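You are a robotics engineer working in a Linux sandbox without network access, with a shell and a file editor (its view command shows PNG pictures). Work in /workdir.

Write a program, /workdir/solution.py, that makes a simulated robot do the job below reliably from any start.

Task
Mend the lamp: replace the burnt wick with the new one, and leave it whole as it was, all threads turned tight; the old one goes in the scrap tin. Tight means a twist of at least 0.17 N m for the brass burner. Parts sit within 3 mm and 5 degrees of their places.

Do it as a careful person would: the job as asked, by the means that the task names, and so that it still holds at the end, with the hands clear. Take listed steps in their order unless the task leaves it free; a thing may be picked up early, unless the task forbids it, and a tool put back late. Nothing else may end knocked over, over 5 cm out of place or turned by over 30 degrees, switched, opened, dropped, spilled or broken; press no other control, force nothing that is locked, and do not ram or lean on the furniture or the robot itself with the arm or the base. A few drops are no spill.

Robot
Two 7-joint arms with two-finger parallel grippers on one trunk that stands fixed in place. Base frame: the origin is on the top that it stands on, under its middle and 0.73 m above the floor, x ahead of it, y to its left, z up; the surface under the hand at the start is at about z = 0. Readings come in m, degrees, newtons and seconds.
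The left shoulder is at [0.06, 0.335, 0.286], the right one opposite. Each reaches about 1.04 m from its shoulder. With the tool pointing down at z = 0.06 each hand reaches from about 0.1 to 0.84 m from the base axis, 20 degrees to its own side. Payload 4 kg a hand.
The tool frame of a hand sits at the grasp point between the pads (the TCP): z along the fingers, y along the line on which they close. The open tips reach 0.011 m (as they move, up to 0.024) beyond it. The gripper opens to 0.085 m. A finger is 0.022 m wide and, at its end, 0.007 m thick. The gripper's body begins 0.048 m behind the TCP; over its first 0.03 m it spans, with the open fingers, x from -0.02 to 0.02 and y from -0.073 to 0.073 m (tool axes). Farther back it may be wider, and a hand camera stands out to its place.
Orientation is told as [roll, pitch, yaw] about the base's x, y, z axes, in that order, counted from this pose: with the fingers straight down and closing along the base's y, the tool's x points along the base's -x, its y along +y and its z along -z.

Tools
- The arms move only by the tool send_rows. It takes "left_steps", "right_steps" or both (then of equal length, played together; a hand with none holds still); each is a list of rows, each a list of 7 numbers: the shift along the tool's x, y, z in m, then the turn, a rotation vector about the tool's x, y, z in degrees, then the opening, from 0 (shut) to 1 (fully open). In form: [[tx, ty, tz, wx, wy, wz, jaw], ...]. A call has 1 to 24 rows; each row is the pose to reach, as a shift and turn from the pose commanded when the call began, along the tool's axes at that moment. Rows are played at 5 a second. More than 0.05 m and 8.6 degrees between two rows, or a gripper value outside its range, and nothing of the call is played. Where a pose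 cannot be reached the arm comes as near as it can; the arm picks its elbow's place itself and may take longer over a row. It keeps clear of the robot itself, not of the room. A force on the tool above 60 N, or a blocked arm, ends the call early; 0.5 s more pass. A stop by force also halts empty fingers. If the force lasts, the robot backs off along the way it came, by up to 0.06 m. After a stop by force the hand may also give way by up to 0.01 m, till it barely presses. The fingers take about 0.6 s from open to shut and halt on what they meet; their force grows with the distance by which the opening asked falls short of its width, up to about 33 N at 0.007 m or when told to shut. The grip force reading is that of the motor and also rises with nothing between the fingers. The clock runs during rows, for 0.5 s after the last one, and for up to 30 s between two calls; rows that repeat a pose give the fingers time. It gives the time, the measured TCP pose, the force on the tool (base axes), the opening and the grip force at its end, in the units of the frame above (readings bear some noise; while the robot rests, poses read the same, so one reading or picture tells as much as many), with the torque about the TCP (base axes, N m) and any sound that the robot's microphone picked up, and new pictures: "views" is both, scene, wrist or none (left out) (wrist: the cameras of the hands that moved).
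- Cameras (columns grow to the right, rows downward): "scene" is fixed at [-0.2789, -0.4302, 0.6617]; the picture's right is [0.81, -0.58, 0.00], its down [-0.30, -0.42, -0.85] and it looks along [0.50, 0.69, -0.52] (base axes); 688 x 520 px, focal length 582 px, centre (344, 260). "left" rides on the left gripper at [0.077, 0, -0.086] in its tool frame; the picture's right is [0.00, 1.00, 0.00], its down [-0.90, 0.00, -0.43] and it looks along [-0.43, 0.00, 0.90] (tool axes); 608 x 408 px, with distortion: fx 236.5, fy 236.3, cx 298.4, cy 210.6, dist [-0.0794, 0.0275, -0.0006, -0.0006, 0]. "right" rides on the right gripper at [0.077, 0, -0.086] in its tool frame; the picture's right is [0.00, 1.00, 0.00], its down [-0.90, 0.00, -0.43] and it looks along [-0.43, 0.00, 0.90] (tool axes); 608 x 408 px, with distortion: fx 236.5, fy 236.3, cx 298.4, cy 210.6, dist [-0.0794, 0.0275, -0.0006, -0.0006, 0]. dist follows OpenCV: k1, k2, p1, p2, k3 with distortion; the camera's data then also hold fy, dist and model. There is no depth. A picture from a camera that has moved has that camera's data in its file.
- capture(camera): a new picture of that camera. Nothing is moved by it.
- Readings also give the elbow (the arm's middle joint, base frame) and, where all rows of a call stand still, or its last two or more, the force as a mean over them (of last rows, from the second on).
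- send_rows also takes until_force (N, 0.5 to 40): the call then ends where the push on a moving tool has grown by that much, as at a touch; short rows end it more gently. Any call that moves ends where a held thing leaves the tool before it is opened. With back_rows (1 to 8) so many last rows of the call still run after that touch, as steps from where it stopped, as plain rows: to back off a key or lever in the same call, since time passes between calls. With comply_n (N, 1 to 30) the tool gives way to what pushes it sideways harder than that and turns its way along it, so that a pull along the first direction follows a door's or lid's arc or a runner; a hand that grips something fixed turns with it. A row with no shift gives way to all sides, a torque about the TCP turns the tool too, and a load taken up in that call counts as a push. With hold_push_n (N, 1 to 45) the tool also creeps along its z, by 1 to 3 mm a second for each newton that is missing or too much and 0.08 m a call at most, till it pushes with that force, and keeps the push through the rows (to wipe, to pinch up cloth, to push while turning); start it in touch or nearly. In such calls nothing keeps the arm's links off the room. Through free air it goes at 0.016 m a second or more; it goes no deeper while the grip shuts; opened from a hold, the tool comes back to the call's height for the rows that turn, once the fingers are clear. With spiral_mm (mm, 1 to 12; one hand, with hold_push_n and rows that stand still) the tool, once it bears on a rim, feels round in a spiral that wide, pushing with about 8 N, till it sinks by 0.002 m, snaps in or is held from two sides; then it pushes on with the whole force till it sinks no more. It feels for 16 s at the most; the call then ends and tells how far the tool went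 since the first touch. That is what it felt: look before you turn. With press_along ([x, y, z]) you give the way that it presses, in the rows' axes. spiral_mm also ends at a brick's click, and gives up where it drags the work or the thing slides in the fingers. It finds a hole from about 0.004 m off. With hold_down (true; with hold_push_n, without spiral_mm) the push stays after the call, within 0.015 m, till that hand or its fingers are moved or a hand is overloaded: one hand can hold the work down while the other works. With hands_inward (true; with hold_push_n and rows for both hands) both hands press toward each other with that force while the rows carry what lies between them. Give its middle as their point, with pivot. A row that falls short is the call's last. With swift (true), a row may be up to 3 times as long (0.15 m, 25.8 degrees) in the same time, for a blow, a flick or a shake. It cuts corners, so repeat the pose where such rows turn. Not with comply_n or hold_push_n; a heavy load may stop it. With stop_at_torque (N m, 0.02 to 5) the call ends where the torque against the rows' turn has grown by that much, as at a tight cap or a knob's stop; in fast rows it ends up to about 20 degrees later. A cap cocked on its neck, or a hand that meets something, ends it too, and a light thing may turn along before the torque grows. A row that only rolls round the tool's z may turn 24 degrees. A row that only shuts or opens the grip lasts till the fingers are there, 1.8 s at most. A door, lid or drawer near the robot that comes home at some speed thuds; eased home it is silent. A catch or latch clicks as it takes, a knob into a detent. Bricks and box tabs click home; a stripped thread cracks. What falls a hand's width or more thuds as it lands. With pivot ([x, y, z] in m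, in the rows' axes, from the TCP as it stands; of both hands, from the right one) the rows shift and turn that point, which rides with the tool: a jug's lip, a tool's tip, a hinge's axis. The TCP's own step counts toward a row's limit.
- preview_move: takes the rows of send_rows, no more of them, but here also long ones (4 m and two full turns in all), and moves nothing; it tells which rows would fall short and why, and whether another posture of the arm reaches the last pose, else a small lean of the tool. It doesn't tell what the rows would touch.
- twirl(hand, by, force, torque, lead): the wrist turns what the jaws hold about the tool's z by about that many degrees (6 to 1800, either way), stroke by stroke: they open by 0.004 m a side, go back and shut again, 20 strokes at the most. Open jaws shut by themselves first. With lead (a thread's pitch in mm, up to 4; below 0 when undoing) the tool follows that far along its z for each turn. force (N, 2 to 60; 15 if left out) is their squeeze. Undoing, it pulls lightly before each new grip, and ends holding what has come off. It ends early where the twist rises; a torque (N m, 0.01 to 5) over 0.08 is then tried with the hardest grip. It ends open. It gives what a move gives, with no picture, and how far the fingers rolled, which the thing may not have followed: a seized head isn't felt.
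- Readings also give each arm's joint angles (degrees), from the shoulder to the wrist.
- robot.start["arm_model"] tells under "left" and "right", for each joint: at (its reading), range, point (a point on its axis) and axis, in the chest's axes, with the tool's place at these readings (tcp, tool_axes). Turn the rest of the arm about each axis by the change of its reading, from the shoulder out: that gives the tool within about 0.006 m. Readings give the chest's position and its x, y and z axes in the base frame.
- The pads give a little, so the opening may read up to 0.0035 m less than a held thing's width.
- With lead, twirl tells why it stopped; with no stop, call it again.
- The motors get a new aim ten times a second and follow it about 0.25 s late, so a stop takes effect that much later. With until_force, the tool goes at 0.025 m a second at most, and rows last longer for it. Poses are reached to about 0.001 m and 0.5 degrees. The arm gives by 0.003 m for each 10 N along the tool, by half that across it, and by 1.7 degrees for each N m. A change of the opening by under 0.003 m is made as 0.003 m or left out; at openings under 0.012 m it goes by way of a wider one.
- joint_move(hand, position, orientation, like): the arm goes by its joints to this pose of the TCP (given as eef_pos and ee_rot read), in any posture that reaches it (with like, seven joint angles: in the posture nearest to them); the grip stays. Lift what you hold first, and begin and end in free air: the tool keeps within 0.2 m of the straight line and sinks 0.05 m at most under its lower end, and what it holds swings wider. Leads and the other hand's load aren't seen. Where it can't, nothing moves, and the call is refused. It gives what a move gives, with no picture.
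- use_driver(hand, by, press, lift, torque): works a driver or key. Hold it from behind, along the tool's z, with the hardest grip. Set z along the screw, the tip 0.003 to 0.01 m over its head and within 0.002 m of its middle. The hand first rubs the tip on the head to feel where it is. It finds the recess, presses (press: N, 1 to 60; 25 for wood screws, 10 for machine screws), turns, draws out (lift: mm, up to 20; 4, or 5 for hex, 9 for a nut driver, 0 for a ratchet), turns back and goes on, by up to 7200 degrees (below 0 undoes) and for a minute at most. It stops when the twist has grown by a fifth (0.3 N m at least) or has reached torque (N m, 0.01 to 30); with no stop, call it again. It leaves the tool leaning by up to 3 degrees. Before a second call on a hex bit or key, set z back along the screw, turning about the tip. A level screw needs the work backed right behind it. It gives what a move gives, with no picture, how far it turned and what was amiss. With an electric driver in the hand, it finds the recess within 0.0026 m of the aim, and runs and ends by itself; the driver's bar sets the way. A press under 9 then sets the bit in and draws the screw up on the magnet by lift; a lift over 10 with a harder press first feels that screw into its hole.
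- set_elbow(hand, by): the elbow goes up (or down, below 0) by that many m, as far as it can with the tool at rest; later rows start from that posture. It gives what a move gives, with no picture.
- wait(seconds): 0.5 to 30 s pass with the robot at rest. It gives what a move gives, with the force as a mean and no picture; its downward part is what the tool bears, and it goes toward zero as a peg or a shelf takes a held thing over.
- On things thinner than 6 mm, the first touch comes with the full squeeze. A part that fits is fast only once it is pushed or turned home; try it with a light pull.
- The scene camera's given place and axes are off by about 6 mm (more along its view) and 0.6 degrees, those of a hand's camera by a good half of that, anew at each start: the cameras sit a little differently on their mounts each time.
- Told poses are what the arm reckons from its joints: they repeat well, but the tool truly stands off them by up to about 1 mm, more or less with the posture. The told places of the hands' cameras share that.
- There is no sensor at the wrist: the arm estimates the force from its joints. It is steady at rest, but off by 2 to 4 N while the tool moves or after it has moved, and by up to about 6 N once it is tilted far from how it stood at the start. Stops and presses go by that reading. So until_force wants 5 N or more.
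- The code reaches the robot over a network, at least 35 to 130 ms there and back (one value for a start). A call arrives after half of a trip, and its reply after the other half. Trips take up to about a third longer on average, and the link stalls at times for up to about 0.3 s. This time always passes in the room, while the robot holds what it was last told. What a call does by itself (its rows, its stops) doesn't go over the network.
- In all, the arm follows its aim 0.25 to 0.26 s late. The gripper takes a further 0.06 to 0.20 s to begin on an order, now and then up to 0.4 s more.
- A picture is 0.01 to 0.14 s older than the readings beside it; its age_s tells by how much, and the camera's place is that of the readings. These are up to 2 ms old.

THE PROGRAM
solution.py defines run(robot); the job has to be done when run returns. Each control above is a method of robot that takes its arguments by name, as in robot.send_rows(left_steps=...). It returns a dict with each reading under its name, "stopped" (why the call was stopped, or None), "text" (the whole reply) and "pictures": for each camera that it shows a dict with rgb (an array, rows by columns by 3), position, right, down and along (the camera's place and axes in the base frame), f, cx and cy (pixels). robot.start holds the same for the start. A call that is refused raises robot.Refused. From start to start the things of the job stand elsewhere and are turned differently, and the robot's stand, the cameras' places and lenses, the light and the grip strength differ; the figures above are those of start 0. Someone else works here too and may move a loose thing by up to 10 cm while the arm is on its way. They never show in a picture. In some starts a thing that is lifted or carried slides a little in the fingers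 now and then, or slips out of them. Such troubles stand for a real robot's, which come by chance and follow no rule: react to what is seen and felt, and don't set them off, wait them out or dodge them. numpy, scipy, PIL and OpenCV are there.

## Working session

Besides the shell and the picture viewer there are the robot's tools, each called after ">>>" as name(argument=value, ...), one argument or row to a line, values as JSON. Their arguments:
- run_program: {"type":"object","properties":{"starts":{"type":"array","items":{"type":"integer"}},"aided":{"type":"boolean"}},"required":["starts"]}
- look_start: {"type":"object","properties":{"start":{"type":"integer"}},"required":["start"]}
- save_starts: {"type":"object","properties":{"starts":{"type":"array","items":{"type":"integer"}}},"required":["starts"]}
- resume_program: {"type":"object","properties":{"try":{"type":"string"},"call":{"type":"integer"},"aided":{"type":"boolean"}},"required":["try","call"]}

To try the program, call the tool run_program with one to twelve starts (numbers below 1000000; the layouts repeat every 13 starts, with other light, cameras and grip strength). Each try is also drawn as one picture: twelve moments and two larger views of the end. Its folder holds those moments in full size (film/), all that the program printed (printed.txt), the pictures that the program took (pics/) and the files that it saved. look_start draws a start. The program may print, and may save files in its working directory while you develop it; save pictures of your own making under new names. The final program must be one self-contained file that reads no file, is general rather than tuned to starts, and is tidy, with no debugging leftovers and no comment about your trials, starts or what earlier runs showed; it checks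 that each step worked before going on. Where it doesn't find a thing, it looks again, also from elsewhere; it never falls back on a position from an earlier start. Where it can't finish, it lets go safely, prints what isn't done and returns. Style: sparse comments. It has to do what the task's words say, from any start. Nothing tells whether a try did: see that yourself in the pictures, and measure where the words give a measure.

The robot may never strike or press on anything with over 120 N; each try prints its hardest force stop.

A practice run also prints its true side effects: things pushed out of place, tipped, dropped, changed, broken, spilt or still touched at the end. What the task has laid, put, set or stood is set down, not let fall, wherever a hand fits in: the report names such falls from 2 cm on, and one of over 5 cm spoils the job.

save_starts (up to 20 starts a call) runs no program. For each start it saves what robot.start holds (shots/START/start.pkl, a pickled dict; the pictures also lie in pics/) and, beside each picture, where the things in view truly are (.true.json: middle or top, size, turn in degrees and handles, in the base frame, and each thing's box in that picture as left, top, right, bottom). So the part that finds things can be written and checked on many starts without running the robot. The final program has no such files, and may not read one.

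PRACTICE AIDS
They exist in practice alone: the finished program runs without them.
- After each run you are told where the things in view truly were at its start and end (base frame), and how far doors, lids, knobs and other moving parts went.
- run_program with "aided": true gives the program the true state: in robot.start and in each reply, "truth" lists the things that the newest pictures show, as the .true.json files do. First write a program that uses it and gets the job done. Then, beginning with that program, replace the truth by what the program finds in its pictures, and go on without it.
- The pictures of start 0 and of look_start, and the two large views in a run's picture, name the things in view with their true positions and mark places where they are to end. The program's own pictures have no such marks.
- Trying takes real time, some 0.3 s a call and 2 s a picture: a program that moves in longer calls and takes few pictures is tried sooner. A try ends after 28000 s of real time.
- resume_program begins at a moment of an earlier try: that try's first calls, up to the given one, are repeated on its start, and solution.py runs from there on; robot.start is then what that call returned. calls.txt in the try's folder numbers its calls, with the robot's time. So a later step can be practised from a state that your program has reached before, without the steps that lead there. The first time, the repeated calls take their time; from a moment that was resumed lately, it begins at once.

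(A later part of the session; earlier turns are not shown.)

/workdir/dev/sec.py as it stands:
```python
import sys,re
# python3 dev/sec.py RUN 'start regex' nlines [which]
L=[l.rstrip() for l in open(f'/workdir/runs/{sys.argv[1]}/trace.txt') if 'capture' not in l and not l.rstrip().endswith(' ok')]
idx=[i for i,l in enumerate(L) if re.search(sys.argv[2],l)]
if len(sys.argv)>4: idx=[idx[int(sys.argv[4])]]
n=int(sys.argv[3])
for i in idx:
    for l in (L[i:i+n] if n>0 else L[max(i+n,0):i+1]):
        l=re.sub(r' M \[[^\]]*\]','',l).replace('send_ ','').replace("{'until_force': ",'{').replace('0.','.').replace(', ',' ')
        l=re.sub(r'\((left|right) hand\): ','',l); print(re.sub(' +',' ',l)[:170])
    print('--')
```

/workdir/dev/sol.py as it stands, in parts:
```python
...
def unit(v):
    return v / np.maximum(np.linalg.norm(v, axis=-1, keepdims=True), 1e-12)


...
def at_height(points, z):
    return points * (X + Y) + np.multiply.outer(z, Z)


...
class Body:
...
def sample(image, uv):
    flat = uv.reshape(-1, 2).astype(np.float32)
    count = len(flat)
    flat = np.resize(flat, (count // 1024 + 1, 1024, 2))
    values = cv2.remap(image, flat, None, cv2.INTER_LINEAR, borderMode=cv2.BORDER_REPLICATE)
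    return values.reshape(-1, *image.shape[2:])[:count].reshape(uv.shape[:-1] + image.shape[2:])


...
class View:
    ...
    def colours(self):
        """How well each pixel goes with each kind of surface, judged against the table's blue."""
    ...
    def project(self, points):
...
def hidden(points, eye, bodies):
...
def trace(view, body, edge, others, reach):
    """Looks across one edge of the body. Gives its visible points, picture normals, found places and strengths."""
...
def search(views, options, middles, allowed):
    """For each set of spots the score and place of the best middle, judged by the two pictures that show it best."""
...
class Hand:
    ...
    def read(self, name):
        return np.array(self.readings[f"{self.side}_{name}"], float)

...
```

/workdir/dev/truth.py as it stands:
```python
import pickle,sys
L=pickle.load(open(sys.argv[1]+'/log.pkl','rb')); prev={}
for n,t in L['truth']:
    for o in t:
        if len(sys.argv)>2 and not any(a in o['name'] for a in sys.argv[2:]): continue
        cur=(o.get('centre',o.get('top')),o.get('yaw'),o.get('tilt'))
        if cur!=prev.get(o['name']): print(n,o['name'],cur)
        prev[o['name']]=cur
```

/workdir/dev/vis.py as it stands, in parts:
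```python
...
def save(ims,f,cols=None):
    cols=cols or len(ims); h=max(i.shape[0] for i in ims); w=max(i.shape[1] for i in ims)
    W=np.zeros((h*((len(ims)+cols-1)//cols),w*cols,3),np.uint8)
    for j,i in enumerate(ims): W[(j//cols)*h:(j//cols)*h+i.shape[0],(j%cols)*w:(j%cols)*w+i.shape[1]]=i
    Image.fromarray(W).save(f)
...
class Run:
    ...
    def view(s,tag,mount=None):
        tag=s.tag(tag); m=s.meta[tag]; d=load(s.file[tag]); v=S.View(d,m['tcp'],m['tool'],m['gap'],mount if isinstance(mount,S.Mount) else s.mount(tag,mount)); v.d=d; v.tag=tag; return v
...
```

```bash
cd /workdir && grep -n "^>\|^!!" runs/027_start95/trace.txt | grep -v "ways_to\|on_seat\|burner_rise\|refine\|lamp_is" | cut -c1-110 | head -70
```

```text
9:> survey t=19
33:> pick chimney t=58
34:> grasp chimney t=58
42:> calibrate lamp t=75
66:> place t=94
76:> set_down chimney t=102
87:> unscrew t=110
88:> grasp burner t=110
97:> calibrate lamp t=116
171:> pick burner t=200
172:> grasp burner t=200
194:> place t=226
208:> set_down burner t=235
219:> pick old wick tin t=242
220:> grasp old wick tin t=242
239:!! Trouble the lamp is not to be seen
240:> recover t=262
243:> survey t=265
264:> pick old wick tin t=305
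265:> grasp old wick tin t=305
283:!! Trouble the lamp is not to be seen
284:> recover t=334
287:> survey t=337
308:> pick old wick tin t=380
309:> grasp old wick tin t=380
332:!! Trouble the lamp is not to be seen
333:> recover t=416
336:> survey t=419
357:> pick old wick tin t=454
358:> grasp old wick tin t=454
381:!! Trouble a bad grip on the old wick
382:> recover t=489
385:> survey t=492
386:> look_on_lamp t=492
410:> shows_in_tin t=527
434:> pick old wick tin t=564
435:> grasp old wick tin t=564
455:> place tin t=608
456:!! Trouble no way to the tin
457:> recover t=608
459:> place t=608
460:> finish t=608
461:> place t=608
```

View /workdir/runs/027_start95/film.png

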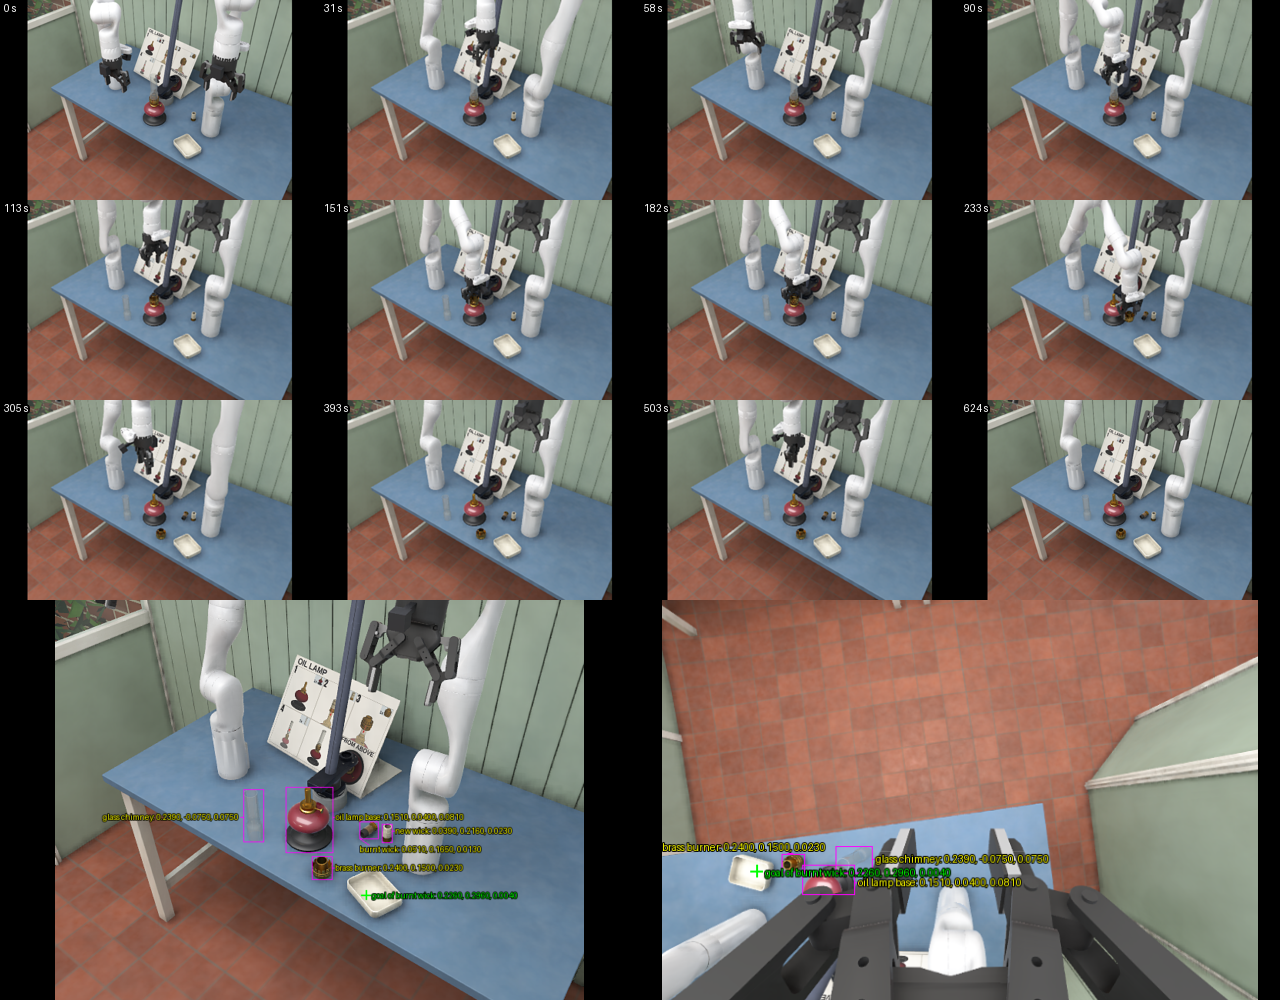

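```bash
cd /workdir && python3 dev/sec.py 027_start95 '^> pick burner' 48 0; python3 dev/truth.py runs/027_start95 "burnt wick" "brass burner" 2>&1 | tail -32 | cut -c1-200
```

```text
> pick burner t=200
> grasp burner t=200
> ways_to_hold burner@[.1511 .0414 .115] ax[-.0 .001 1.0] t=200
 ways [(.83 'r') (.83 'r') (.84 'r') (.86 'r') (.88 'r')] cpu 5.0
 [122] 206s r n6 [.1505 .0405 .3604] [.2 -.2 15.2] F [-.4 .4 -.7] gap .069
 [123] 213s joint r [.1509 .0413 .3601] [.1 -.2 -119.8] F [-.4 .8 .3] gap .069
 [125] 214s r n1 [.151 .0413 .36] [.1 -.2 -119.7] F [-.5 1.0 .5] gap .069
 [127] 216s r n4 [.151 .0407 .2031] [.1 -.3 -119.7] F [-1.2 .5 -.2] gap .069
 fit ['128_right'] lamp@[.1511 .041 -.0] ax[-.001 .001 1.0] moved [-.1 -.3 -.0] sup .75
 [129] 217s r n1 [.151 .0407 .2036] [.1 -.2 -119.7] F [-1.3 .5 -.4] gap .069
 [130] 220s r n16 {7} [.1508 .0414 .1409] [.1 -.2 -119.7] F [.5 .1 .6] gap .069
 fit ['131_right'] lamp@[.1513 .0413 .0001] ax[-.0 .001 1.0] moved [.4 .2 .1] sup .65
 [132] 222s r n1 [.1509 .0413 .1406] [.1 -.3 -12.2] F [.5 .1 .6] gap .0495
 [133] 224s r n4 {7} [.1508 .041 .1529] [.1 -.3 -12.2] F [-.5 .8 -1.1] gap .0495
> lamp_is_lifted burner@[.1509 .0411 .127] ax[-.001 .002 1.0] t=224
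 fit ['134_right'] lamp@[.1511 .0412 -.0] ax[-.0 .002 1.0] moved [-.2 -.0 -.1] sup .92
 -> lamp_is_lifted False
 [135] 226s r n7 [.1512 .0415 .1864] [.1 -.2 -12.2] F [-1.2 1.6 -2.3] gap .0491
> place t=226
 [137] 227s r n2 [.1515 .0411 .2133] [.1 -.3 -12.2] F [-.7 1.3 -.2] gap .0491
 fit ['138_right'] burner@[.1516 .0412 .1874] ax[-.001 .002 1.0] moved [-.0 -.0 -.0] sup .19
 -> hold 138_right burner@[.1517 .0413 .1749] ax[-.0 .003 1.0] tcp at .0384 best .92 regrip
 [139] 228s r n1 [.1515 .0412 .2256] [.1 -.2 -12.2] F [.2 1.4 -.1] gap .0491
 fit ['140_right'] burner@[.1518 .0415 .1873] ax[-.001 .002 1.0] moved [.0 .1 .1] sup .68
 -> hold 140_right burner@[.1518 .0415 .1873] ax[-.001 .002 1.0] tcp at .0383 best .92 regrip
 [141] 230s r n4 [.134 .1004 .2258] [.1 -.3 -12.2] F [-.8 1.7 -.6] gap .0491 heard: thud
 [142] 232s r n7 [.1177 .159 .1128] [.2 -.3 -12.1] F [-.1 .5 -.5] gap .0491
 [143] 233s r n4 [.1788 .1548 .1128] [.0 -.3 -12.2] F [-1.0 1.2 -.7] gap .0491
 [144] 235s r n4 [.2399 .1501 .0739] [.0 -.3 -12.2] F [-.5 1.1 -.7] gap .0491
> set_down burner t=235
 fit ['145_right'] burner@[.2402 .1505 .0356] ax[.002 .003 1.0] moved [.1 .2 .1] sup .78
 -> hold 145_right burner@[.2402 .1505 .0356] ax[.002 .003 1.0] tcp at .0383 best .78 regrip
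 [146] 236s r n1 [.2398 .1498 .0742] [.1 -.3 -12.2] F [-.4 .6 -.8] gap .0491
 [147] 238s r n8 {6} [.2401 .1502 .0432] [.1 -.3 -12.2] F [.7 1.3 1.5] gap .0491
 [148] 240s r n24 {6} [.2401 .1503 .0387] [.1 -.3 -12.2] F [.7 .1 1.8] gap .0491 STOP row 8 touch; the commanded pose now lies on the row's line as far along as the tool 
 [149] 241s r n1 [.2401 .1503 .0387] [.1 -.3 -12.2] F [.8 .9 1.2] gap .0616
 [150] 242s r n3 [.2402 .1504 .0893] [.1 -.2 -12.2] F [-.4 2.2 -1.2] gap .0616
 fit ['151_right'] burner@[.2401 .1502 .0001] ax[.0 .0 1.0] moved [-.3 -.3 .1] sup .74
> pick old wick tin t=242
> grasp old wick tin t=242
> ways_to_hold old wick@[.1513 .0413 .1201] ax[-.0 .001 1.0] tin t=242
 ways [] cpu 4.1
> ways_to_hold old wick@[.1513 .0413 .1201] ax[-.0 .001 1.0] tin t=242
 ways [(1.17 'r') (2.05 'r') (2.28 'r') (4.04 'r')] cpu 4.5
 [152] 253s r n7 [.24 .1494 .3603] [.1 -.2 -12.2] F [-.8 .7 .3] gap .0616
 [153] 255s joint r [.1479 .029 .3605] [.4 13.9 -105.1] F [1.1 2.8 -.8] gap .0616
 [155] 257s r n1 [.1482 .0299 .36] [.0 14.0 -105.1] F [1.1 2.6 -.8] gap .041
 [157] 258s r n4 [.1482 .029 .2057] [.0 13.9 -105.2] F [-1.1 1.7 -.9] gap .041
--
0 brass burner ([0.151, 0.041, 0.135], 136.0, 0)
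0 burnt wick ([0.151, 0.041, 0.143], 136.0, 0)
87 brass burner ([0.151, 0.041, 0.136], -103.0, 0)
93 brass burner ([0.151, 0.041, 0.136], 17.0, 0)
99 brass burner ([0.151, 0.041, 0.137], 137.0, 0)
105 brass burner ([0.151, 0.041, 0.137], -103.0, 0)
111 brass burner ([0.151, 0.041, 0.138], 17.0, 0)
117 brass burner ([0.151, 0.041, 0.138], 137.0, 0)
126 brass burner ([0.151, 0.041, 0.138], -103.0, 0)
134 brass burner ([0.151, 0.041, 0.144], -104.0, 0)
138 brass burner ([0.152, 0.041, 0.198], -105.0, 0)
138 burnt wick ([0.151, 0.04, 0.171], 135.0, 1)
140 brass burner ([0.152, 0.041, 0.21], -105.0, 0)
140 burnt wick ([0.151, 0.04, 0.183], 135.0, 1)
145 brass burner ([0.24, 0.15, 0.058], -105.0, 1)
145 burnt wick ([0.053, 0.171, 0.013], 102.0, 93)
151 brass burner ([0.24, 0.15, 0.023], -105.0, 0)
```

```bash
cd /workdir && python3 dev/sec.py 027_start95 '^> pick old wick' 34 -1; python3 dev/sec.py 027_start95 '^> pick old wick' 22 0 | tail -12; cat src/e_plan.py | sed -n '/^def grips/,$p'
```

```text
> pick old wick tin t=564
> grasp old wick tin t=564
> ways_to_hold old wick@[.0356 .1656 .013] ax[.966 .259 .0] tin t=564
 ways [(3.53 'r') (4.56 'r') (4.73 'l') (4.75 'l') (5.0 'l')] cpu 4.2
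 [295] 578s joint l [.3197 .3651 .6138] [.0 24.9 -172.1] F [-.5 .0 .0] gap .085
 [296] 583s joint r [.0609 .1562 .3593] [17.9 .0 -9.9] F [-.1 2.4 -.7] gap .085
 [298] 584s r n1 [.0615 .1561 .3599] [17.9 .0 -9.9] F [-.3 2.7 -1.0] gap .0491
 [300] 590s r n24 {10} [.062 .1558 .2646] [17.8 .0 -9.9] F [-1.3 2.0 .0] gap .0491
 [301] 595s r n24 {10} [.0617 .156 .1695] [17.9 .0 -9.9] F [-.5 1.3 -.1] gap .0491
 [302] 600s r n24 {10} [.0615 .1559 .0748] [17.9 .0 -9.9] F [-1.2 .7 -1.0] gap .0491
 [303] 601s r n2 {10} [.062 .1557 .0668] [17.9 .0 -9.9] F [-.2 2.0 -1.3] gap .0491
 -> refine old wick@[.0301 .1662 .0125] ax[.976 .217 -.006] sup .81
 [305] 602s r n1 [.056 .1559 .0662] [17.9 .0 -12.3] F [-1.4 2.0 -.8] gap .0491
 -> refine old wick@[.0299 .1661 .0128] ax[.976 .216 -.007] sup .76
 [307] 603s r n1 [.0553 .1553 .0663] [17.9 .0 -12.3] F [-1.1 1.9 -1.2] gap .0491
 [308] 606s r n10 {7} [.0577 .1662 .0314] [17.9 .0 -12.3] F [-.5 2.0 -.4] gap .0491
 [309] 608s r n1 [.0578 .1664 .0319] [17.8 .0 -12.3] F [.5 1.3 -.6] gap .0222
> place tin t=608
!! Trouble no way to the tin
> recover t=608
 [310] 608s r n1 [.0577 .1666 .0319] [17.9 .0 -12.3] F [.4 1.5 -.9] gap .0222
> place t=608
> finish t=608
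> place t=608
 [311] 610s r n3 {6} [.0576 .1667 .0319] [17.9 .0 -12.3] F [.4 1.1 -.1] gap .0222 STOP row 2 touch; the commanded pose now lies on the row's line as far along as the tool
 [312] 611s r n1 [.0576 .1666 .0318] [17.9 .0 -12.3] F [.5 1.6 -.8] gap .0398
 [313] 614s r n9 [.0581 .1665 .3594] [17.9 .0 -12.3] F [-.9 1.4 -.9] gap .0398
 [314] 621s joint r [.3001 -.1109 .4191] [-.1 .0 -179.8] F [-.6 1.5 -.6] gap .0398
 [315] 624s joint r [.3192 -.365 .6129] [.2 25.0 172.0] F [.1 2.5 -.8] gap .0398
--
 [159] 259s r n1 [.147 .0282 .2062] [.1 14.0 -105.1] F [-.7 1.4 -1.2] gap .041
 [160] 262s r n13 {7} [.1506 .0405 .1561] [.1 14.0 -105.1] F [-1.0 -.1 -.4] gap .041
 fit ['161_right'] lamp@[.1507 .0402 .0] ax[-.001 -.0 1.0] moved [-.0 .1 .0] sup .37
 find 1 lamp@[.1507 .0451 .0] ax[.0 .0 1.0] score .54 near
 fit ['161_right'] lamp@[.1512 .0429 -.0] ax[.0 .0 1.0] moved [.5 -2.2 -.0] sup .18
!! Trouble the lamp is not to be seen
> recover t=262
 [162] 264s r n1 [.1506 .0402 .1563] [.1 14.0 -105.1] F [-1.1 .1 -.5] gap .0558
 [163] 265s r n6 [.1505 .0396 .3602] [.0 14.1 -105.1] F [-.6 .7 -.4] gap .0558
> survey t=265
 [164] 272s joint r [.2204 -.1599 .4196] [-.1 .0 -.1] F [.5 1.4 .6] gap .0558
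--
def grips(body, pitches):
    """Tool axes, TCP places and gaps that hold the part, and what speaks against each."""
    part = body.shape
    if body.stands:
        yaw, pitch = pairs(24, len(pitches))
        pitch = np.radians(pitches)[pitch]
        tools = righting(body.axis).T @ upright_tool(yaw * np.pi / 12) @ turn(np.outer(pitch, Y))
        tcps = np.tile(body.point(part.hold), (len(tools), 1))
        return tools, tcps, np.full(len(tools), part.width), 0.5 * np.abs(pitch)
    kinds = [(askew, hold, part.width + abs(askew) / 3000) for askew in (0, 25, -25) for hold in part.lying_holds]
    kinds += [(90, part.height / 2, part.height)] * (part.height < 0.06)
    leans, rolls = np.radians([-40, -20, 0, 20, 28, 36, 44]), np.radians([0, 18, -18])
    kind, lean, roll, flip = pairs(len(kinds), len(leans), len(rolls), 2)
    (askew, hold, gap), lean, roll = np.array(kinds)[kind].T, leans[lean], rolls[roll]
    heading = np.arctan2(body.axis[1], body.axis[0]) + np.radians(askew)
    tools = turn(np.outer(heading, Z)) @ turn(np.outer(roll, X)) @ turn(np.outer(lean, Y)) @ upright_tool(flip * np.pi)
    centres = body.foot + np.outer(hold, body.axis)
    low = np.abs(tools[:, 2]) @ (0.011, 0, tip_reach(part.width)) + np.abs(tools[:, 2, 1]) * (gap + PLAY) / 2 + 0.002
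    back = np.maximum(low - centres[:, 2], 0) / -tools[:, 2, 2]
    best_lean = 0.0 if part is OLD_WICK else STANDING_UP
    against = 0.3 * np.abs(lean - best_lean) + np.abs(roll) + 0.6 * (askew != 0) + 0.2 * (hold != part.lying_holds[0])
    keep = (askew < 90) | (roll == 0)
    return tools[keep], (centres - back[:, None] * tools[..., 2])[keep], gap[keep], against[keep]


def approach(body, tcps, tools):
    """The stops on the way down to grips: high above, just clear of the part, and round it."""
    clear = max(body.top[2], body.middle[2] + body.shape.radius) + 0.04
    hover = tcps - tools[..., 2] * np.clip((tcps[:, 2] - clear) / tools[:, 2, 2], 0, 0.07)[:, None]
    return np.stack([at_height(hover, TRAVEL), hover, tcps], 1)


def carries(body, tcps, tools, ends, from_lamp, goal):
    """Routes that take the held body to one of the bodies in ends.

    A lying body is stood up by a hand that leans toward its top; where it is laid down again, such a grip must fit.
    Gives for each its grip's index, its end's index, its stops, their tool axes and what speaks against it.
    """
    yaws = np.radians([0, 40, -40, 85, -85, 135, -135])
    detours = np.array([*((aside, 0.035) for aside in (0, 0.07, -0.07, 0.16, -0.16)),
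                        *((aside, 0.075) for aside in (0, 0.1, -0.1)), (0, OVER_LAMP)])
    upright = np.array([e.stands for e in ends])
    leaning = (tools[..., 2] @ body.axis < -0.25) & (np.abs(tools[..., 1] @ body.axis) < 0.5)
    choices = np.array(pairs(len(tcps), len(ends), len(yaws), len(detours)))
    grip, end, yaw, detour = choices[:, ~upright[choices[1]] | leaning[choices[0]]]
    start, (aside, cruise) = tcps[grip], detours[detour].T
    change = turn(np.outer(yaws[yaw], Z)) @ np.where(upright[end, None, None], righting(body.axis), np.eye(3))
    last = np.array([e.middle for e in ends])[end] + (change @ (start - body.middle)[..., None])[..., 0]
    last_tool = change @ tools[grip]
    hang = np.linalg.norm(start - body.foot, axis=1)
    up = np.tile(Z, (len(grip), 1)) if from_lamp else -tools[grip, :, 2]
    first = start + up * ((hang + (OVER_LAMP if from_lamp else cruise) - start[:, 2]) / up[:, 2]).clip(0)[:, None]
    hover = at_height(last, hang + {LAMP: OVER_LAMP, TIN: OVER_TIN, None: 0.035}[goal])
    before = hover - bool(goal) * LOOK_BACK * unit(at_height(last_tool[..., 0], 0))
    via = at_height((first + before) / 2 + aside[:, None] * unit(np.cross(Z, before - first)), hang + cruise)

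    def shoulder(point):
        inward = point + np.minimum(apart(via, point) / 2, 0.08)[:, None] * unit(at_height(via - point, 0))
        return at_height(inward, np.maximum(point[:, 2], via[:, 2]))

    away = at_height(last, TRAVEL)
    stops = np.stack([start, first, shoulder(first), via, shoulder(before), before, hover, last, away], 1)
    shares = np.array([0, 0, 0.15, 0.5, 0.85, 1, 1, 1, 1])
    axes = turn(shares[:, None] * rotation_between(tools[grip], last_tool)[:, None]) @ tools[grip][:, None]
    laid = ~upright[end] & (goal is None)
    stops[laid, -1] = last[laid]
    heading = np.arctan2(*(change[laid] @ body.axis).T[1::-1])
    heading_now = np.arctan2(last_tool[laid, 1, 0], last_tool[laid, 0, 0])
    flip = np.cos(heading - heading_now) > 0
    axes[laid, -1] = turn(np.outer(heading, Z)) @ turn(STANDING_UP * Y) @ upright_tool(flip * np.pi)
    length = np.linalg.norm(np.diff(stops[:, 1:6], axis=1), axis=2).sum(1)
    return grip, end, stops, axes, length + 0.03 * np.abs(yaws[yaw]) + 1.5 * cruise + 3 * laid
```

```bash
cd /workdir && sed -n 40,116p src/g_scene.py; sed -n '/^class Room/,/^def grips/p' src/e_plan.py
```

```text
    def posts(self, without=None):
        posts = []
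        for thing, body in self.places.items():
            if thing is LAMP:
                on = [part for part in self.fitted if part is not without]
                radius = max((part.radius for part in on), default=0.008)
                top = max((part.seat + part.height for part in on), default=0.0)
                sizes = ((0.064, 0.015), (0.056, 0.09), (0.045, 0.112), (radius, max(top, LAMP.height)))
                posts += [(*body.foot[:2], *size) for size in sizes]
            elif thing is not without and body.stands:
                posts.append((*body.foot[:2], thing.radius, body.top[2]))
            elif thing is not without:
                inset = min(thing.radius, thing.height / 2)
                heights = np.linspace(inset, thing.height - inset, 2 + round(thing.height / thing.radius / 2))
                posts += [(*body.point(h)[:2], thing.radius, 2 * thing.rest) for h in heights]
                if thing is TIN:
                    halves = 0.04 * body.axis, 0.025 * np.cross(Z, body.axis)
                    corners = body.middle + np.array([(1, 1), (1, -1), (-1, 1), (-1, -1)]) @ halves
                    posts += [(*corner[:2], 0.02, 2 * thing.rest) for corner in corners]
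        return posts

    def take_in(self, views):
        for view in views:
            self.ground.add(view)
        self.identify(views)
        self.ground.settle(self.posts())

    def guesses(self, views, thing, near=None):
        """The likeliest place of the thing in each posture that it can have, with its score."""
        avoid = [(body.middle, other.radius + 0.008) for other, body in self.places.items()
                 if other is not thing and other not in self.missing]
        postures = [lying for lying, edges in ((False, thing.edges), (True, thing.outline)) if edges]
        return [find(views, self.ground, thing, avoid, near, lying) for lying in postures]

    def identify(self, views):
        """Looks for the missing things in these pictures."""
        for thing in list(self.missing):
            score, body = max(self.guesses(views, thing), key=itemgetter(0))
            if score > thing.likely:
                self.places[thing] = body
                self.missing.remove(thing)

    def notice(self, view):
        """Follows up things whose places show bare table."""
        for thing, body in list(self.places.items()):
            _, (bare,) = likeness(view, round_spots(thing, body.axis), body.middle[None])
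            if bare > 0.6 and view.shows(view.project(body.top)):
                self.measure([view], thing)

    def refine(self, views, body, others, calibrate):
        thing = body.shape
        if body.stands:
            start = Body(stacked(self.fitted) if thing is LAMP else thing, at_height(body.top, 0), Z)
            body, support = fit(views, start, STANDING, others, calibrate=calibrate)
            return replace(body, shape=thing), support
        size = views[0].focal[0] * thing.radius / np.linalg.norm(body.middle - views[0].centre)
        reaches = np.ceil(np.geomspace(min(0.6 * size, 20), 1.5, 8))
        spots = at_height(body.middle + np.outer((0, 0.008, -0.008), body.axis), 0)
        same, reverse = (best_fit(views, [resting(thing, spot, axis) for spot in spots], LYING, others, reaches)
                         for axis in (body.axis, -body.axis))
        return reverse if reverse[1] > same[1] + 0.1 else same

    def measure(self, views, thing, others=(), calibrate=False):
        """Measures a thing on the table afresh, where it was or nearby."""
        old = self.places[thing]
        body, support = self.refine(views, old, others, calibrate)
        if support < thing.enough + 0.1 * (not old.stands):
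            fits = [self.refine(views, guess, others, calibrate)
                    for score, guess in self.guesses(views[-1:], thing, old.middle) if score > 0.6 * thing.likely]
            body, support = max([(body, support), *fits], key=itemgetter(1))
        if support < thing.enough:
            self.lose(thing)
            raise Trouble(f"the {thing.name} is not to be seen")
        self.places[thing] = body
        if apart(body.middle, old.middle) > 0.02 or thing is not TIN and body.axis @ old.axis < 0.9:
            raise Trouble(f"the {thing.name} has moved")

class Room:
    """What an arm has to keep clear of: posts (x, y, radius, top), rods (its own pedestal first) and the rest."""
    posts: list
    rods: list
    ground: Ground

    def distance(self, centres, tcp, width=0.0):
        """Posts right under the hand are the ones it works on, and do not count."""
        result = self.ground.distance(centres) - width
        for x, y, radius, top in self.posts:
            out, up = np.hypot(centres[..., 0] - x, centres[..., 1] - y) - radius - width, centres[..., 2] - top
            distance = np.where((out > 0) & (up > 0), np.hypot(out, up), np.maximum(out, up))
            distance[np.hypot(tcp[:, 0] - x, tcp[:, 1] - y) < max(0.012, radius / 2)] = 1.0
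            result = np.minimum(result, distance)
        return result


def lack(clearance, wanted):
    return np.maximum(1 - clearance / wanted, 0) ** 2


def posture_cost(arm, room, q, gap, load=None):
    """0 for an easy posture with room to spare, BLOCKED and more where it touches.

    The arm keeps near the robot where the cameras have not looked for walls and shelves.
    load: the held part's foot in the tool's frame, and its radius.
    """
    centres, radii, tcp, tool = arm.balls(q, gap)
    table = (centres[:, 8:, 2] - radii[8:]).min(1)
    robot = np.min([(rod_distance(centres, rod) - radii).min(1) for rod in room.rods[1:]], 0)
    robot = np.minimum(robot, (rod_distance(centres, room.rods[0]) - radii)[:, :-7].min(1))
    things = (room.distance(centres, tcp) - radii + 0.007 * (np.arange(len(radii)) < 8)).min(1)
    if load is not None:
        foot = tcp + (tool @ load[0][..., None])[..., 0]
        things = np.minimum(things, 1.6 * room.distance(foot[:, None], tcp, load[1])[:, 0])
        robot = np.minimum(robot, np.min([rod_distance(foot, rod) for rod in room.rods], 0) - load[1])
    joints = np.minimum(q - arm.limits[:, 0], arm.limits[:, 1] - q).min(1)
    x, y, z = np.moveaxis(centres, -1, 0)
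    ahead = np.where(z + radii > 0.68, 0.44, 0.58)
    unseen = np.min([ahead - x - radii, x - radii + 0.18, 0.52 - np.abs(y) - radii], (0, 2))
    blocked = (things < 0.003) | (robot < 0.006) | (table < 0.002) | (unseen < 0.003)
    return (1.5 * lack(things, 0.03) + lack(table, 0.02) + lack(robot - 0.005, 0.04) + 0.5 * lack(joints, 0.3)
            + lack(unseen, 0.04) + 3 * np.maximum(0.45 - z[:, -4], 0) + BLOCKED * blocked)


def route_cost(arm, room, q, positions, tools, gap, load=None):
    """Follows routes (candidate, stop, ...) from the joints q. Gives each one's cost and last joints."""
    costs = []
    for k in range(1, positions.shape[1]):
        way, rotation = positions[:, k] - positions[:, k - 1], rotation_between(tools[:, k - 1], tools[:, k])
        count = int(max(np.linalg.norm(way, axis=1).max() / 0.04, np.linalg.norm(rotation, axis=1).max() / 0.3)) + 1
        for share in np.arange(1, count + 1) / count:
            q, missing = arm.reach(q, positions[:, k - 1] + share * way, turn(share * rotation) @ tools[:, k - 1], 2)
            costs.append(posture_cost(arm, room, q, gap, load) + BLOCKED * ramp(missing, 0.001, 0.004))
    return np.max(costs, 0) + 0.5 * np.mean(costs, 0), q


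def swing_cost(arm, room, start, q):
    """The cost of going by the joints from start to each of q."""
    shares = np.linspace(0.1, 1.0, 10)[:, None, None]
    between = (start + shares * (q - start)).reshape(-1, 7)
    return posture_cost(arm, room, between, FULL_GAP).reshape(len(shares), -1).max(0)


def pairs(*counts):
    return [index.ravel() for index in np.indices(counts)]


def grips(body, pitches):
```

```bash
cd /workdir && sed -n 55,112p src/b_shapes.py; sed -n 120,130p src/b_shapes.py; sed -n 80,120p dev/vis.py; cat > dev/t40.py <<'E'
import sys,re,glob,numpy as np
from vis import *
from PIL import Image
ims=[]
for name,tags in (('027_start95',(134,138,140)),('027_start94',None)):
    R=Run(name); L=open(f'runs/{name}/trace.txt').read(); part=L[L.index('\n> pick burner'):]
    if tags is None: tags=[int(re.search(r"lamp_is_lifted.*\n.*?\['(\d+)",part)[1]),int(re.search(r'-> hold (\d+)',part)[1])]
    for t in tags: ims.append(R.view(t).d['rgb'][60:380,150:450])
Image.fromarray(np.hstack(ims)).save('tmp/m.png')
E
python3 dev/t40.py
```

```text
        return self.shape.edges if self.stands else self.shape.outline


def resting(shape, spot, axis):
    """The shape standing or lying with its middle over this spot of a surface."""
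    if axis[2] > 0.7:
        return Body(shape, spot, Z)
    axis = unit(at_height(axis, 0))
    return Body(shape, spot + shape.rest * Z - shape.height / 2 * axis, axis)


def wick(name, cloth, tip, shade, edges):
    spots = ((tip, 0.046, 0.0095, 0), (tip, 0.04, 0.005, 0), (cloth, 0.026, 0.006, -0.003),
             ("brass", 0.004, 0.004, -0.008), ("brass", 0.003, 0.009, -0.005), ("table", 0.012, 0.021, 0),
             ("table", 0.038, 0.02, 0), ("table", 0, 0.008, -0.021), ("table", 0.046, 0.008, 0.019))
    outline = (("end", (0.0, 0.0141), "brass"), ("side", (0.004, 0.013, 0.0115, 0.0115), "brass"),
               ("side", (0.015, 0.029, 0.0115, 0.0115), shade), ("side", (0.032, 0.045, 0.0115, 0.0115), shade),
               ("end", (0.046, 0.0115), shade))
    edges = (*edges, ("rim", (0.0024, 0.0141), "brass"))
    return Shape(name, 0.046, 0.014, spots, edges, outline, solids=((0.0, 0.0455, 0.011),),
                 seat=0.120, meets=0.162, rest=0.013, hold=0.036, lying_holds=(0.03,), width=0.0225)


NEW_WICK = wick("new wick", "pale", "pale", "blue", (
    ("rim", (0.046, 0.01146), "light"), ("rim", (0.046, 0.0082), "dark"),
    ("side", (0.015, 0.044, 0.0115, 0.0115), "grey"), ("rim", (0.0139, 0.0115), "blue")))
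OLD_WICK = wick("old wick", "thing", "dark", "grey", (
    ("rim", (0.046, 0.0115), "dark"), ("rim", (0.0466, 0.00835), "dark"),
    ("side", (0.035, 0.045, 0.0114, 0.0114), "dark"), ("rim", (0.0332, 0.0115), "dark")))
BURNER = Shape(
    "burner", 0.046, 0.0255,
    spots=(("brass", 0.018, 0.019, 0), ("brass", 0.014, 0.008, -0.014), ("brass", 0.032, 0.009, 0),
           ("brass", 0.046, 0.0125, 0), ("table", 0.018, 0.035, 0), ("table", 0, 0.015, -0.031),
           ("table", 0.046, 0.018, 0.026)),
    edges=(("rim", (0.0457, 0.01426), "light"), ("rim", (0.0463, 0.01195), "dark"), ("rim", (0.0341, 0.0245), "light"),
           ("side", (0.028, 0.043, 0.0143, 0.0141), "any"), ("rim", (0.0228, 0.0255), "light"),
           ("rim", (0.0155, 0.0257), "brass")),
    outline=(("end", (0.0, 0.0185), "brass"), ("side", (0.001, 0.013, 0.0185, 0.0185), "brass"),
             ("side", (0.016, 0.0225, 0.0255, 0.0255), "brass"), ("side", (0.037, 0.045, 0.0142, 0.0142), "brass"),
             ("end", (0.046, 0.0142), "brass")),
    solids=((0.0, 0.016, 0.0185), (0.016, 0.0225, 0.0243), (0.0225, 0.0452, 0.0133)),
    likely=0.45, enough=0.33, seat=0.112, meets=0.154, rest=0.0248, hold=0.026, lying_holds=(0.02,), width=0.0507)
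CHIMNEY = Shape(
    "chimney", 0.150, 0.0215,
    spots=(*(("glass", height, 0.009, 0) for height in (0.005, 0.04, 0.075, 0.11, 0.145)),
           *(("clear", height, 0.03, 0) for height in (0.01, 0.075, 0.14)),
           ("clear", 0, 0.008, -0.03), ("clear", 0.15, 0.008, 0.026)),
    edges=(("rim", (0.150, 0.0178), "warm"), ("rim", (0.150, 0.0159), "cool"), ("rim", (0.001, 0.0214), "warm"),
           ("side", (0.07, 0.145, 0.0176, 0.0176), "any"), ("side", (0.002, 0.035, 0.0206, 0.0206), "warm")),
    outline=(("end", (0.0, 0.021), "grey"), ("side", (0.003, 0.038, 0.0205, 0.0205), "grey"),
             ("side", (0.056, 0.1, 0.0166, 0.0166), "grey"), ("side", (0.115, 0.147, 0.0166, 0.0166), "grey"),
             ("end", (0.15, 0.017), "grey")),
    likely=0.4, enough=0.4, seat=0.128, meets=0.146, rest=0.02,
    hold=0.127, lying_holds=(0.115, 0.14, 0.075), width=0.0353)
LAMP = Shape(
    "lamp", 0.162, 0.064,
    spots=(("red", 0.069, 0.047, 0), ("red", 0.069, 0.036, -0.025), ("red", 0.069, 0.012, -0.038),
           ("red", 0.069, 0.043, 0.015), ("brass", 0.112, 0.016, -0.006), ("table", 0.069, 0.066, 0.015),
    spots=(*(("pale", height, aside, 0) for height in (0.012, 0.06, 0.108) for aside in (0.01, 0.033)),
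           *(("table", height, 0.058, 0) for height in (0.015, 0.06, 0.105)),
           ("table", -0.018, 0.022, 0), ("table", 0.138, 0.022, 0)),
    outline=(("tray", (0.013, 0.045, 0.06), "light"),), likely=0.8, rest=0.013)
MENDED = [NEW_WICK, BURNER, CHIMNEY]
THREAD_RISE, THREAD_TURN, TIN_FLOOR = 0.003, 720.0, 0.004


def stacked(parts):
    """The lamp with these parts on it, and the edges that can be trusted then."""
    edges, solids = list(LAMP.edges), list(LAMP.solids)
    v=S.View(p,np.array(st[side+'_eef_pos']),T,.085,S.Mount()); v.d=p; return v
def classim(v):
    c=v.colours; col=dict(table=(0,0,160),glass=(0,255,90),red=(255,0,0),brass=(255,200,0),floor=(110,0,110),pale=(200,200,200),dark=(0,90,90))
    return np.clip(sum(c[k][...,None]*np.array(col[k]) for k in col),0,255).astype(np.uint8)
import os
class Run:
    "a traced try: .view(tag), .fits, .truth(n)"
    def __init__(s,name):
        s.dir=name if '/' in name else '/workdir/runs/'+name; s.L=pickle.load(open(s.dir+'/log.pkl','rb')); s.fits=s.L['fits']
        files=sorted((f for f in os.listdir(s.dir+'/pics') if f.endswith('png') and not f.startswith('000')),key=lambda f:int(f.split('_')[0]))
        tags=[f"{n:03d}_{k['camera']}" for n,name,k,r in s.L['replies'] if name=='capture']
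        s.file={t:s.dir+'/pics/'+f for t,f in zip(tags,files)}; s.file.update({f'000_{c}':f'{s.dir}/pics/000_{c}.png' for c in ('left','right')})
        s.meta={v['tag']:v for v in s.L['views']}
    def tag(s,n): return n if isinstance(n,str) else [t for t in s.meta if int(t.split('_')[0])==n][0]
    def view(s,tag,mount=None):
        tag=s.tag(tag); m=s.meta[tag]; d=load(s.file[tag]); v=S.View(d,m['tcp'],m['tool'],m['gap'],mount if isinstance(mount,S.Mount) else s.mount(tag,mount)); v.d=d; v.tag=tag; return v
    def mount(s,tag,offset=None):
        m=s.meta[s.tag(tag)]; o=S.Mount(load(s.file[s.tag(tag)]),m['tcp'],m['tool']); o.place=m.get('place',o.place); o.axes=m.get('axes',o.axes); o.offset=(m['offset'] if offset is None else offset).copy(); return o
    def job(s,n):
        "the Job as it was at the last step that began at or before call n"
        st=[x for x in s.L['states'] if x['n']<=n][-1]; B=lambda b:b and (S.Body(S.TIN,b[1]+[-.06,0,.013],S.X) if b[0]=='tin' and b[2][2]>.9 else S.Body(SH[b[0]],b[1],b[2]))
        class Rb:
            start=st['readings']; Refused=RuntimeError
            def capture(self,camera): return {'pictures':{camera:load(s.file['000_'+camera])}}
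        j=S.Job(Rb()); c=j.scene; c.places={SH[b[0]]:B(b) for b in st['places']}; c.missing=[SH[x] for x in st['missing']]; c.fitted=[SH[x] for x in st['fitted']]; vars(c).update(st['flags'])
        for k,v in st['ground'].items(): a=getattr(c.ground,k); a[:]=np.unpackbits(v)[:a.size].reshape(a.shape)
        c.ground.settle(c.posts()); j.held=B(st['held']); j.regrip=st['regrip']
        for h,d in zip(j.hands,st['hands']):
            h.aim,h.opening=d['aim'],d['opening']; vars(h.mount).update(d['mount'])
            if h.side==st['hand']: j.hand=h
        return j
    def final_mount(s,side): return [f['offset'] for f in s.fits if f['tags'][0].endswith(side)][-1].copy()
    def truth(s,n):
        out={}
        for k,t in s.L['truth']:
            if k<=n: out.update({o['name']:o for o in t})
        return out
SH={x.name:x for x in (S.LAMP,S.TIN,S.NEW_WICK,S.OLD_WICK,S.BURNER,S.CHIMNEY)}
def fitbody(f,which='end'):
    sh=S.stacked([SH[n] for n in f['fitted']]) if f['name']=='lamp' else SH[f['name']]
    return S.Body(sh,*f[which])
```

View /workdir/tmp/m.png

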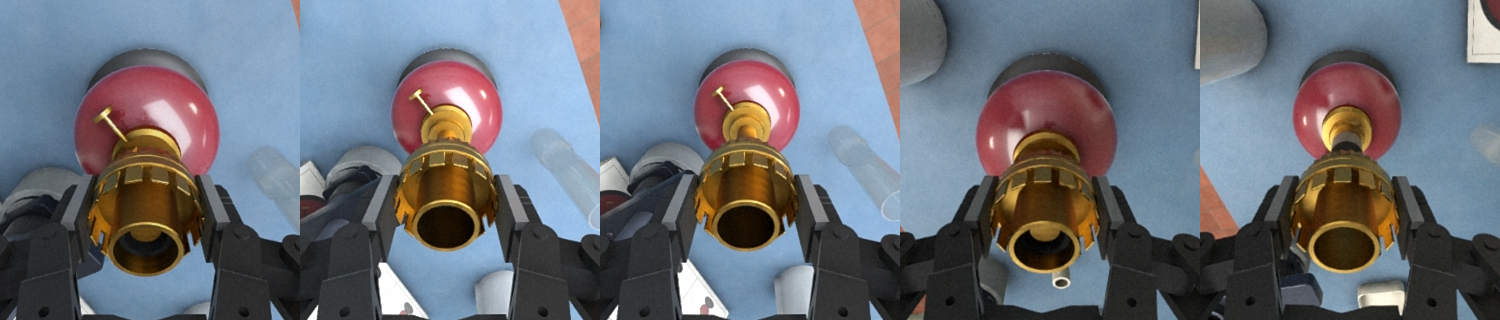

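```bash
cd /workdir && grep -n "^def \|^class \|    def " src/c_view.py src/d_find.py src/a_head.py; sed -n '/^def hidden/,/^def /p;/^def trace/,/^def /p' src/c_view.py; grep -n "OVER_LAMP\b.*=" src/*.py | head -3; grep -n "send_rows\|capture" runs/027_start95/calls.txt | sed -n 1,3p | cut -c1-200
```

```text
src/c_view.py:9:def sample(image, uv):
src/c_view.py:17:def ramp(values, zero, one):
src/c_view.py:21:def tip_reach(gap):
src/c_view.py:25:class Mount:
src/c_view.py:29:    def __init__(self, picture, tool_position, tool_axes):
src/c_view.py:35:class View:
src/c_view.py:38:    def __init__(self, picture, tool_position, tool_axes, gap, mount):
src/c_view.py:48:    def colours(self):
src/c_view.py:67:    def centre(self):
src/c_view.py:70:    def project(self, points):
src/c_view.py:81:    def shows(self, uv):
src/c_view.py:84:    def _beside_fingers(self, gap):
src/c_view.py:100:def edge_points(kind, measures, eye):
src/c_view.py:134:def hidden(points, eye, bodies):
src/c_view.py:150:def trace(view, body, edge, others, reach):
src/c_view.py:176:def moved(body, twist):
src/c_view.py:182:def shift(direction, spread):
src/c_view.py:186:def swing(direction, spread):
src/c_view.py:195:def fit(views, body, freedoms=STANDING, others=(), reaches=(8, 8, 6, 4, 3, 2, 2), calibrate=False):
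src/c_view.py:209:        def predict(change):
src/c_view.py:235:def best_fit(views, starts, freedoms, others, reaches):
src/d_find.py:6:def grid(low, high, step):
src/d_find.py:10:def round_spots(shape, axis):
src/d_find.py:15:    def places(middles, eye):
src/d_find.py:23:def likeness(view, spots, middles):
src/d_find.py:34:def search(views, options, middles, allowed):
src/d_find.py:52:class Ground:
src/d_find.py:56:    def __init__(self):
src/d_find.py:62:    def add(self, view):
src/d_find.py:70:    def settle(self, posts):
src/d_find.py:86:    def cells(self, points):
src/d_find.py:90:    def distance(self, points):
src/d_find.py:93:    def free_radius(self, points):
src/d_find.py:96:    def over_table(self, points):
src/d_find.py:101:def find(views, ground, shape, avoid, near=None, lying=False):
src/a_head.py:18:class Trouble(Exception):
src/a_head.py:22:class GiveUp(Exception):
src/a_head.py:26:def unit(v):
src/a_head.py:30:def turn(vectors):
src/a_head.py:34:def upright_tool(yaw):
src/a_head.py:38:def at_height(points, z):
src/a_head.py:42:def apart(a, b):
src/a_head.py:47:def rotation_between(a, b):
src/a_head.py:53:def righting(axis):
src/a_head.py:58:def frame_along(axis):
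def hidden(points, eye, bodies):
    result = np.zeros(points.shape[:-1], bool)
    for body in bodies:
        frame = frame_along(body.axis)
        start = (points - body.foot) @ frame
        way = (eye - points) @ frame
        rise = np.where(np.abs(way[..., 2]) < 1e-9, 1e-9, way[..., 2])
        nearest = -np.sum(start[..., :2] * way[..., :2], -1) / (np.sum(way[..., :2] ** 2, -1) + 1e-12)
        for bottom, top, radius in body.shape.solids:
            a, b = (bottom - start[..., 2]) / rise, (top - start[..., 2]) / rise
            low, high = np.maximum(np.minimum(a, b), 0), np.minimum(np.maximum(a, b), 1)
            t = np.minimum(np.maximum(nearest, low), high)
            result |= (low < high) & (np.linalg.norm(start[..., :2] + t[..., None] * way[..., :2], axis=-1) < radius)
    return result


def trace(view, body, edge, others, reach):
def trace(view, body, edge, others, reach):
    """Looks across one edge of the body. Gives its visible points, picture normals, found places and strengths."""
    kind, measures, shade = edge
    frame = frame_along(body.axis)
    points, tangents, outward = (v @ frame.T for v in edge_points(kind, measures, (view.centre - body.foot) @ frame))
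    points = points + body.foot
    uv = view.project(points)
    normals = unit(view.project(points + 1e-4 * unit(tangents)) - uv)[:, ::-1] * [1, -1]
    normals *= np.sign(np.sum(normals * (view.project(points + 1e-4 * unit(outward)) - uv), -1))[:, None]
    seen = view.shows(uv + 2 * normals) & view.shows(uv - 2 * normals)
    seen &= ~hidden(points + 0.001 * unit(outward), view.centre, [body, *others])
    points, uv, normals = points[seen], uv[seen], normals[seen]
    steps = np.arange(-reach - 1.0, reach + 1.01, 0.5)
    colours = sample(view.image, uv[:, None] + steps[:, None] * normals[:, None])
    drop = colours[:, :-2] - colours[:, 2:]
    drop = np.linalg.norm(drop, axis=-1) / np.sqrt(3) if shade == "any" else drop @ SHADES[shade]
    left, mid, right = drop[:, :-2], drop[:, 1:-1], drop[:, 2:]
    merit = np.where((mid >= left) & (mid > right) & (mid > 0), np.sqrt(np.abs(mid)), 0.0)
    merit = merit * np.exp(-(steps[2:-2] / reach) ** 2)
    rows, best = np.arange(len(uv)), np.argmax(merit, 1)
    a, b, c = left[rows, best], mid[rows, best], right[rows, best]
    offset = steps[2:-2][best] + 0.25 * (a - c) / np.minimum(a - 2 * b + c, -1e-6)
    strength = np.where(merit[rows, best] > 0, b, 0.0)
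    return points, normals, np.sum(uv * normals, -1) + np.where(strength > 0, offset, 0.0), strength


def moved(body, twist):
src/e_plan.py:5:TRAVEL, OVER_LAMP, OVER_TIN, LOOK_BACK, PLAY = 0.36, 0.187, 0.06, 0.042, 0.018
1:1 0.1 s capture
2:2 0.1 s capture
3:3 0.2 s capture
```

```bash
cd /workdir && cat > dev/t41.py <<'E'
import sys,re,glob,numpy as np
from vis import *
for d in sorted(glob.glob('runs/02[4-7]_*')):
    name=d[5:]; L=open(d+'/trace.txt').read(); R=Run(name)
    part=L[L.index('\n> pick burner'):]
    m=re.search(r'-> hold (\d+)\S* burner@(\[.*?\]) ax(\[.*?\])',part); t=int(m[1]); v=R.view(t)
    held=S.Body(S.BURNER,np.array(eval(m[2])),np.array(eval(m[3])))
    f=[f for f in R.fits if f['name']=='lamp' and int(f['tags'][0].split('_')[0])<t][-1]; lamp=S.Body(S.LAMP,*f['end'])
    facing=S.unit(S.at_height(v.centre-lamp.foot,0)); cloth=lamp.foot+np.outer(np.linspace(.137,.149,7),lamp.axis)+.0115*facing
    seen=~S.hidden(cloth,v.centre,[held]); b=S.sample(v.colours['brass'],v.project(cloth))
    print(name,t,'foot %.3f'%held.foot[2],'pitch %.0f'%np.degrees(np.arcsin(R.meta[v.tag]['tool'][2,0])),seen.sum(),np.round(b,1))
E
python3 dev/t41.py
```

```text
024_start53 139 foot 0.188 pitch -0 7 [0.  0.  0.  0.  0.  0.1 0.1]
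024_start54 138 foot 0.187 pitch -0 7 [0.1 0.  0.  0.  0.  0.  0. ]
024_start55 140 foot 0.186 pitch 0 7 [0. 0. 0. 0. 0. 0. 0.]
024_start56 138 foot 0.188 pitch 0 7 [0.3 0.  0.  0.  0.  0.  0. ]
024_start57 138 foot 0.187 pitch 0 7 [0.1 0.  0.  0.  0.  0.  0. ]
024_start58 155 foot 0.187 pitch -14 7 [0. 0. 0. 0. 0. 0. 0.]
024_start59 138 foot 0.188 pitch 0 7 [0.1 0.  0.  0.  0.  0.  0. ]
024_start60 138 foot 0.187 pitch -0 7 [0.2 0.  0.  0.  0.  0.  0. ]
024_start61 138 foot 0.187 pitch 0 7 [0. 0. 0. 0. 0. 0. 0.]
024_start62 149 foot 0.187 pitch 0 7 [0. 0. 0. 0. 0. 0. 0.]
024_start63 140 foot 0.187 pitch -0 7 [0.3 0.  0.  0.  0.  0.  0. ]
024_start64 224 foot 0.187 pitch -0 7 [0.2 0.  0.  0.  0.  0.  0. ]
025_start65 138 foot 0.188 pitch 0 7 [0.4 0.  0.  0.  0.  0.  0. ]
025_start66 145 foot 0.187 pitch 0 7 [0.1 0.  0.1 0.1 0.1 0.1 0. ]
025_start67 138 foot 0.187 pitch -0 7 [0.1 0.  0.  0.  0.  0.  0. ]
025_start68 140 foot 0.188 pitch -0 7 [0.3 0.  0.  0.  0.  0.  0. ]
025_start69 138 foot 0.154 pitch -0 0 [1. 1. 1. 1. 1. 1. 1.]
025_start70 170 foot 0.187 pitch 0 7 [0. 0. 0. 0. 0. 0. 0.]
025_start71 142 foot 0.187 pitch 0 7 [0.2 0.  0.  0.  0.  0.  0. ]
025_start72 138 foot 0.188 pitch 0 7 [0.1 0.  0.  0.  0.  0.  0. ]
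025_start73 138 foot 0.188 pitch -0 7 [0.3 0.  0.  0.  0.  0.  0. ]
025_start74 138 foot 0.188 pitch -0 7 [0.1 0.  0.  0.  0.  0.  0. ]
025_start75 149 foot 0.187 pitch -0 7 [0.1 0.  0.  0.  0.  0.  0. ]
025_start76 140 foot 0.187 pitch 0 7 [0.1 0.  0.  0.  0.1 0.1 0. ]
026_start68 138 foot 0.187 pitch 0 7 [0.2 0.  0.  0.  0.  0.  0. ]
026_start77 140 foot 0.188 pitch -0 7 [0.2 0.  0.  0.  0.  0.  0. ]
026_start78 140 foot 0.188 pitch 0 7 [0.5 0.1 0.  0.  0.  0.  0. ]
026_start79 142 foot 0.187 pitch 0 7 [0. 0. 0. 0. 0. 0. 0.]
026_start80 140 foot 0.187 pitch -0 7 [0.2 0.  0.  0.  0.  0.  0. ]
026_start81 138 foot 0.188 pitch 0 7 [0.4 0.1 0.  0.  0.  0.  0. ]
026_start82 138 foot 0.187 pitch -0 7 [0. 0. 0. 0. 0. 0. 0.]
026_start83 140 foot 0.188 pitch -0 7 [0.4 0.  0.  0.  0.  0.  0. ]
026_start84 229 foot 0.187 pitch 14 7 [0.1 0.2 0.4 0.5 0.5 0.5 0.5]
026_start85 138 foot 0.187 pitch 0 7 [0. 0. 0. 0. 0. 0. 0.]
026_start86 138 foot 0.188 pitch -0 7 [0.2 0.  0.  0.  0.  0.  0. ]
026_start87 138 foot 0.188 pitch -0 7 [0.1 0.  0.  0.  0.  0.  0. ]
027_start64 138 foot 0.188 pitch -0 7 [0. 0. 0. 0. 0. 0. 0.]
027_start84 152 foot 0.187 pitch -14 7 [0. 0. 0. 0. 0. 0. 0.]
027_start88 149 foot 0.187 pitch -0 7 [0. 0. 0. 0. 0. 0. 0.]
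027_start89 140 foot 0.188 pitch -0 7 [0.1 0.  0.  0.  0.  0.  0. ]
027_start90 140 foot 0.187 pitch -0 7 [0. 0. 0. 0. 0. 0. 0.]
027_start91 138 foot 0.187 pitch 0 7 [0. 0. 0. 0. 0. 0. 0.]
027_start92 139 foot 0.188 pitch -0 7 [0.3 0.2 0.2 0.2 0.3 0.2 0.1]
027_start93 138 foot 0.188 pitch -0 7 [0.2 0.  0.  0.  0.  0.  0. ]
027_start94 138 foot 0.188 pitch 0 7 [0.1 0.  0.  0.  0.  0.  0. ]
027_start95 138 foot 0.175 pitch -0 7 [1. 1. 1. 1. 1. 1. 1.]
027_start96 138 foot 0.188 pitch -0 7 [0. 0. 0. 0. 0. 0. 0.]
027_start97 152 foot 0.188 pitch -14 7 [0. 0. 0. 0. 0. 0. 0.]
```

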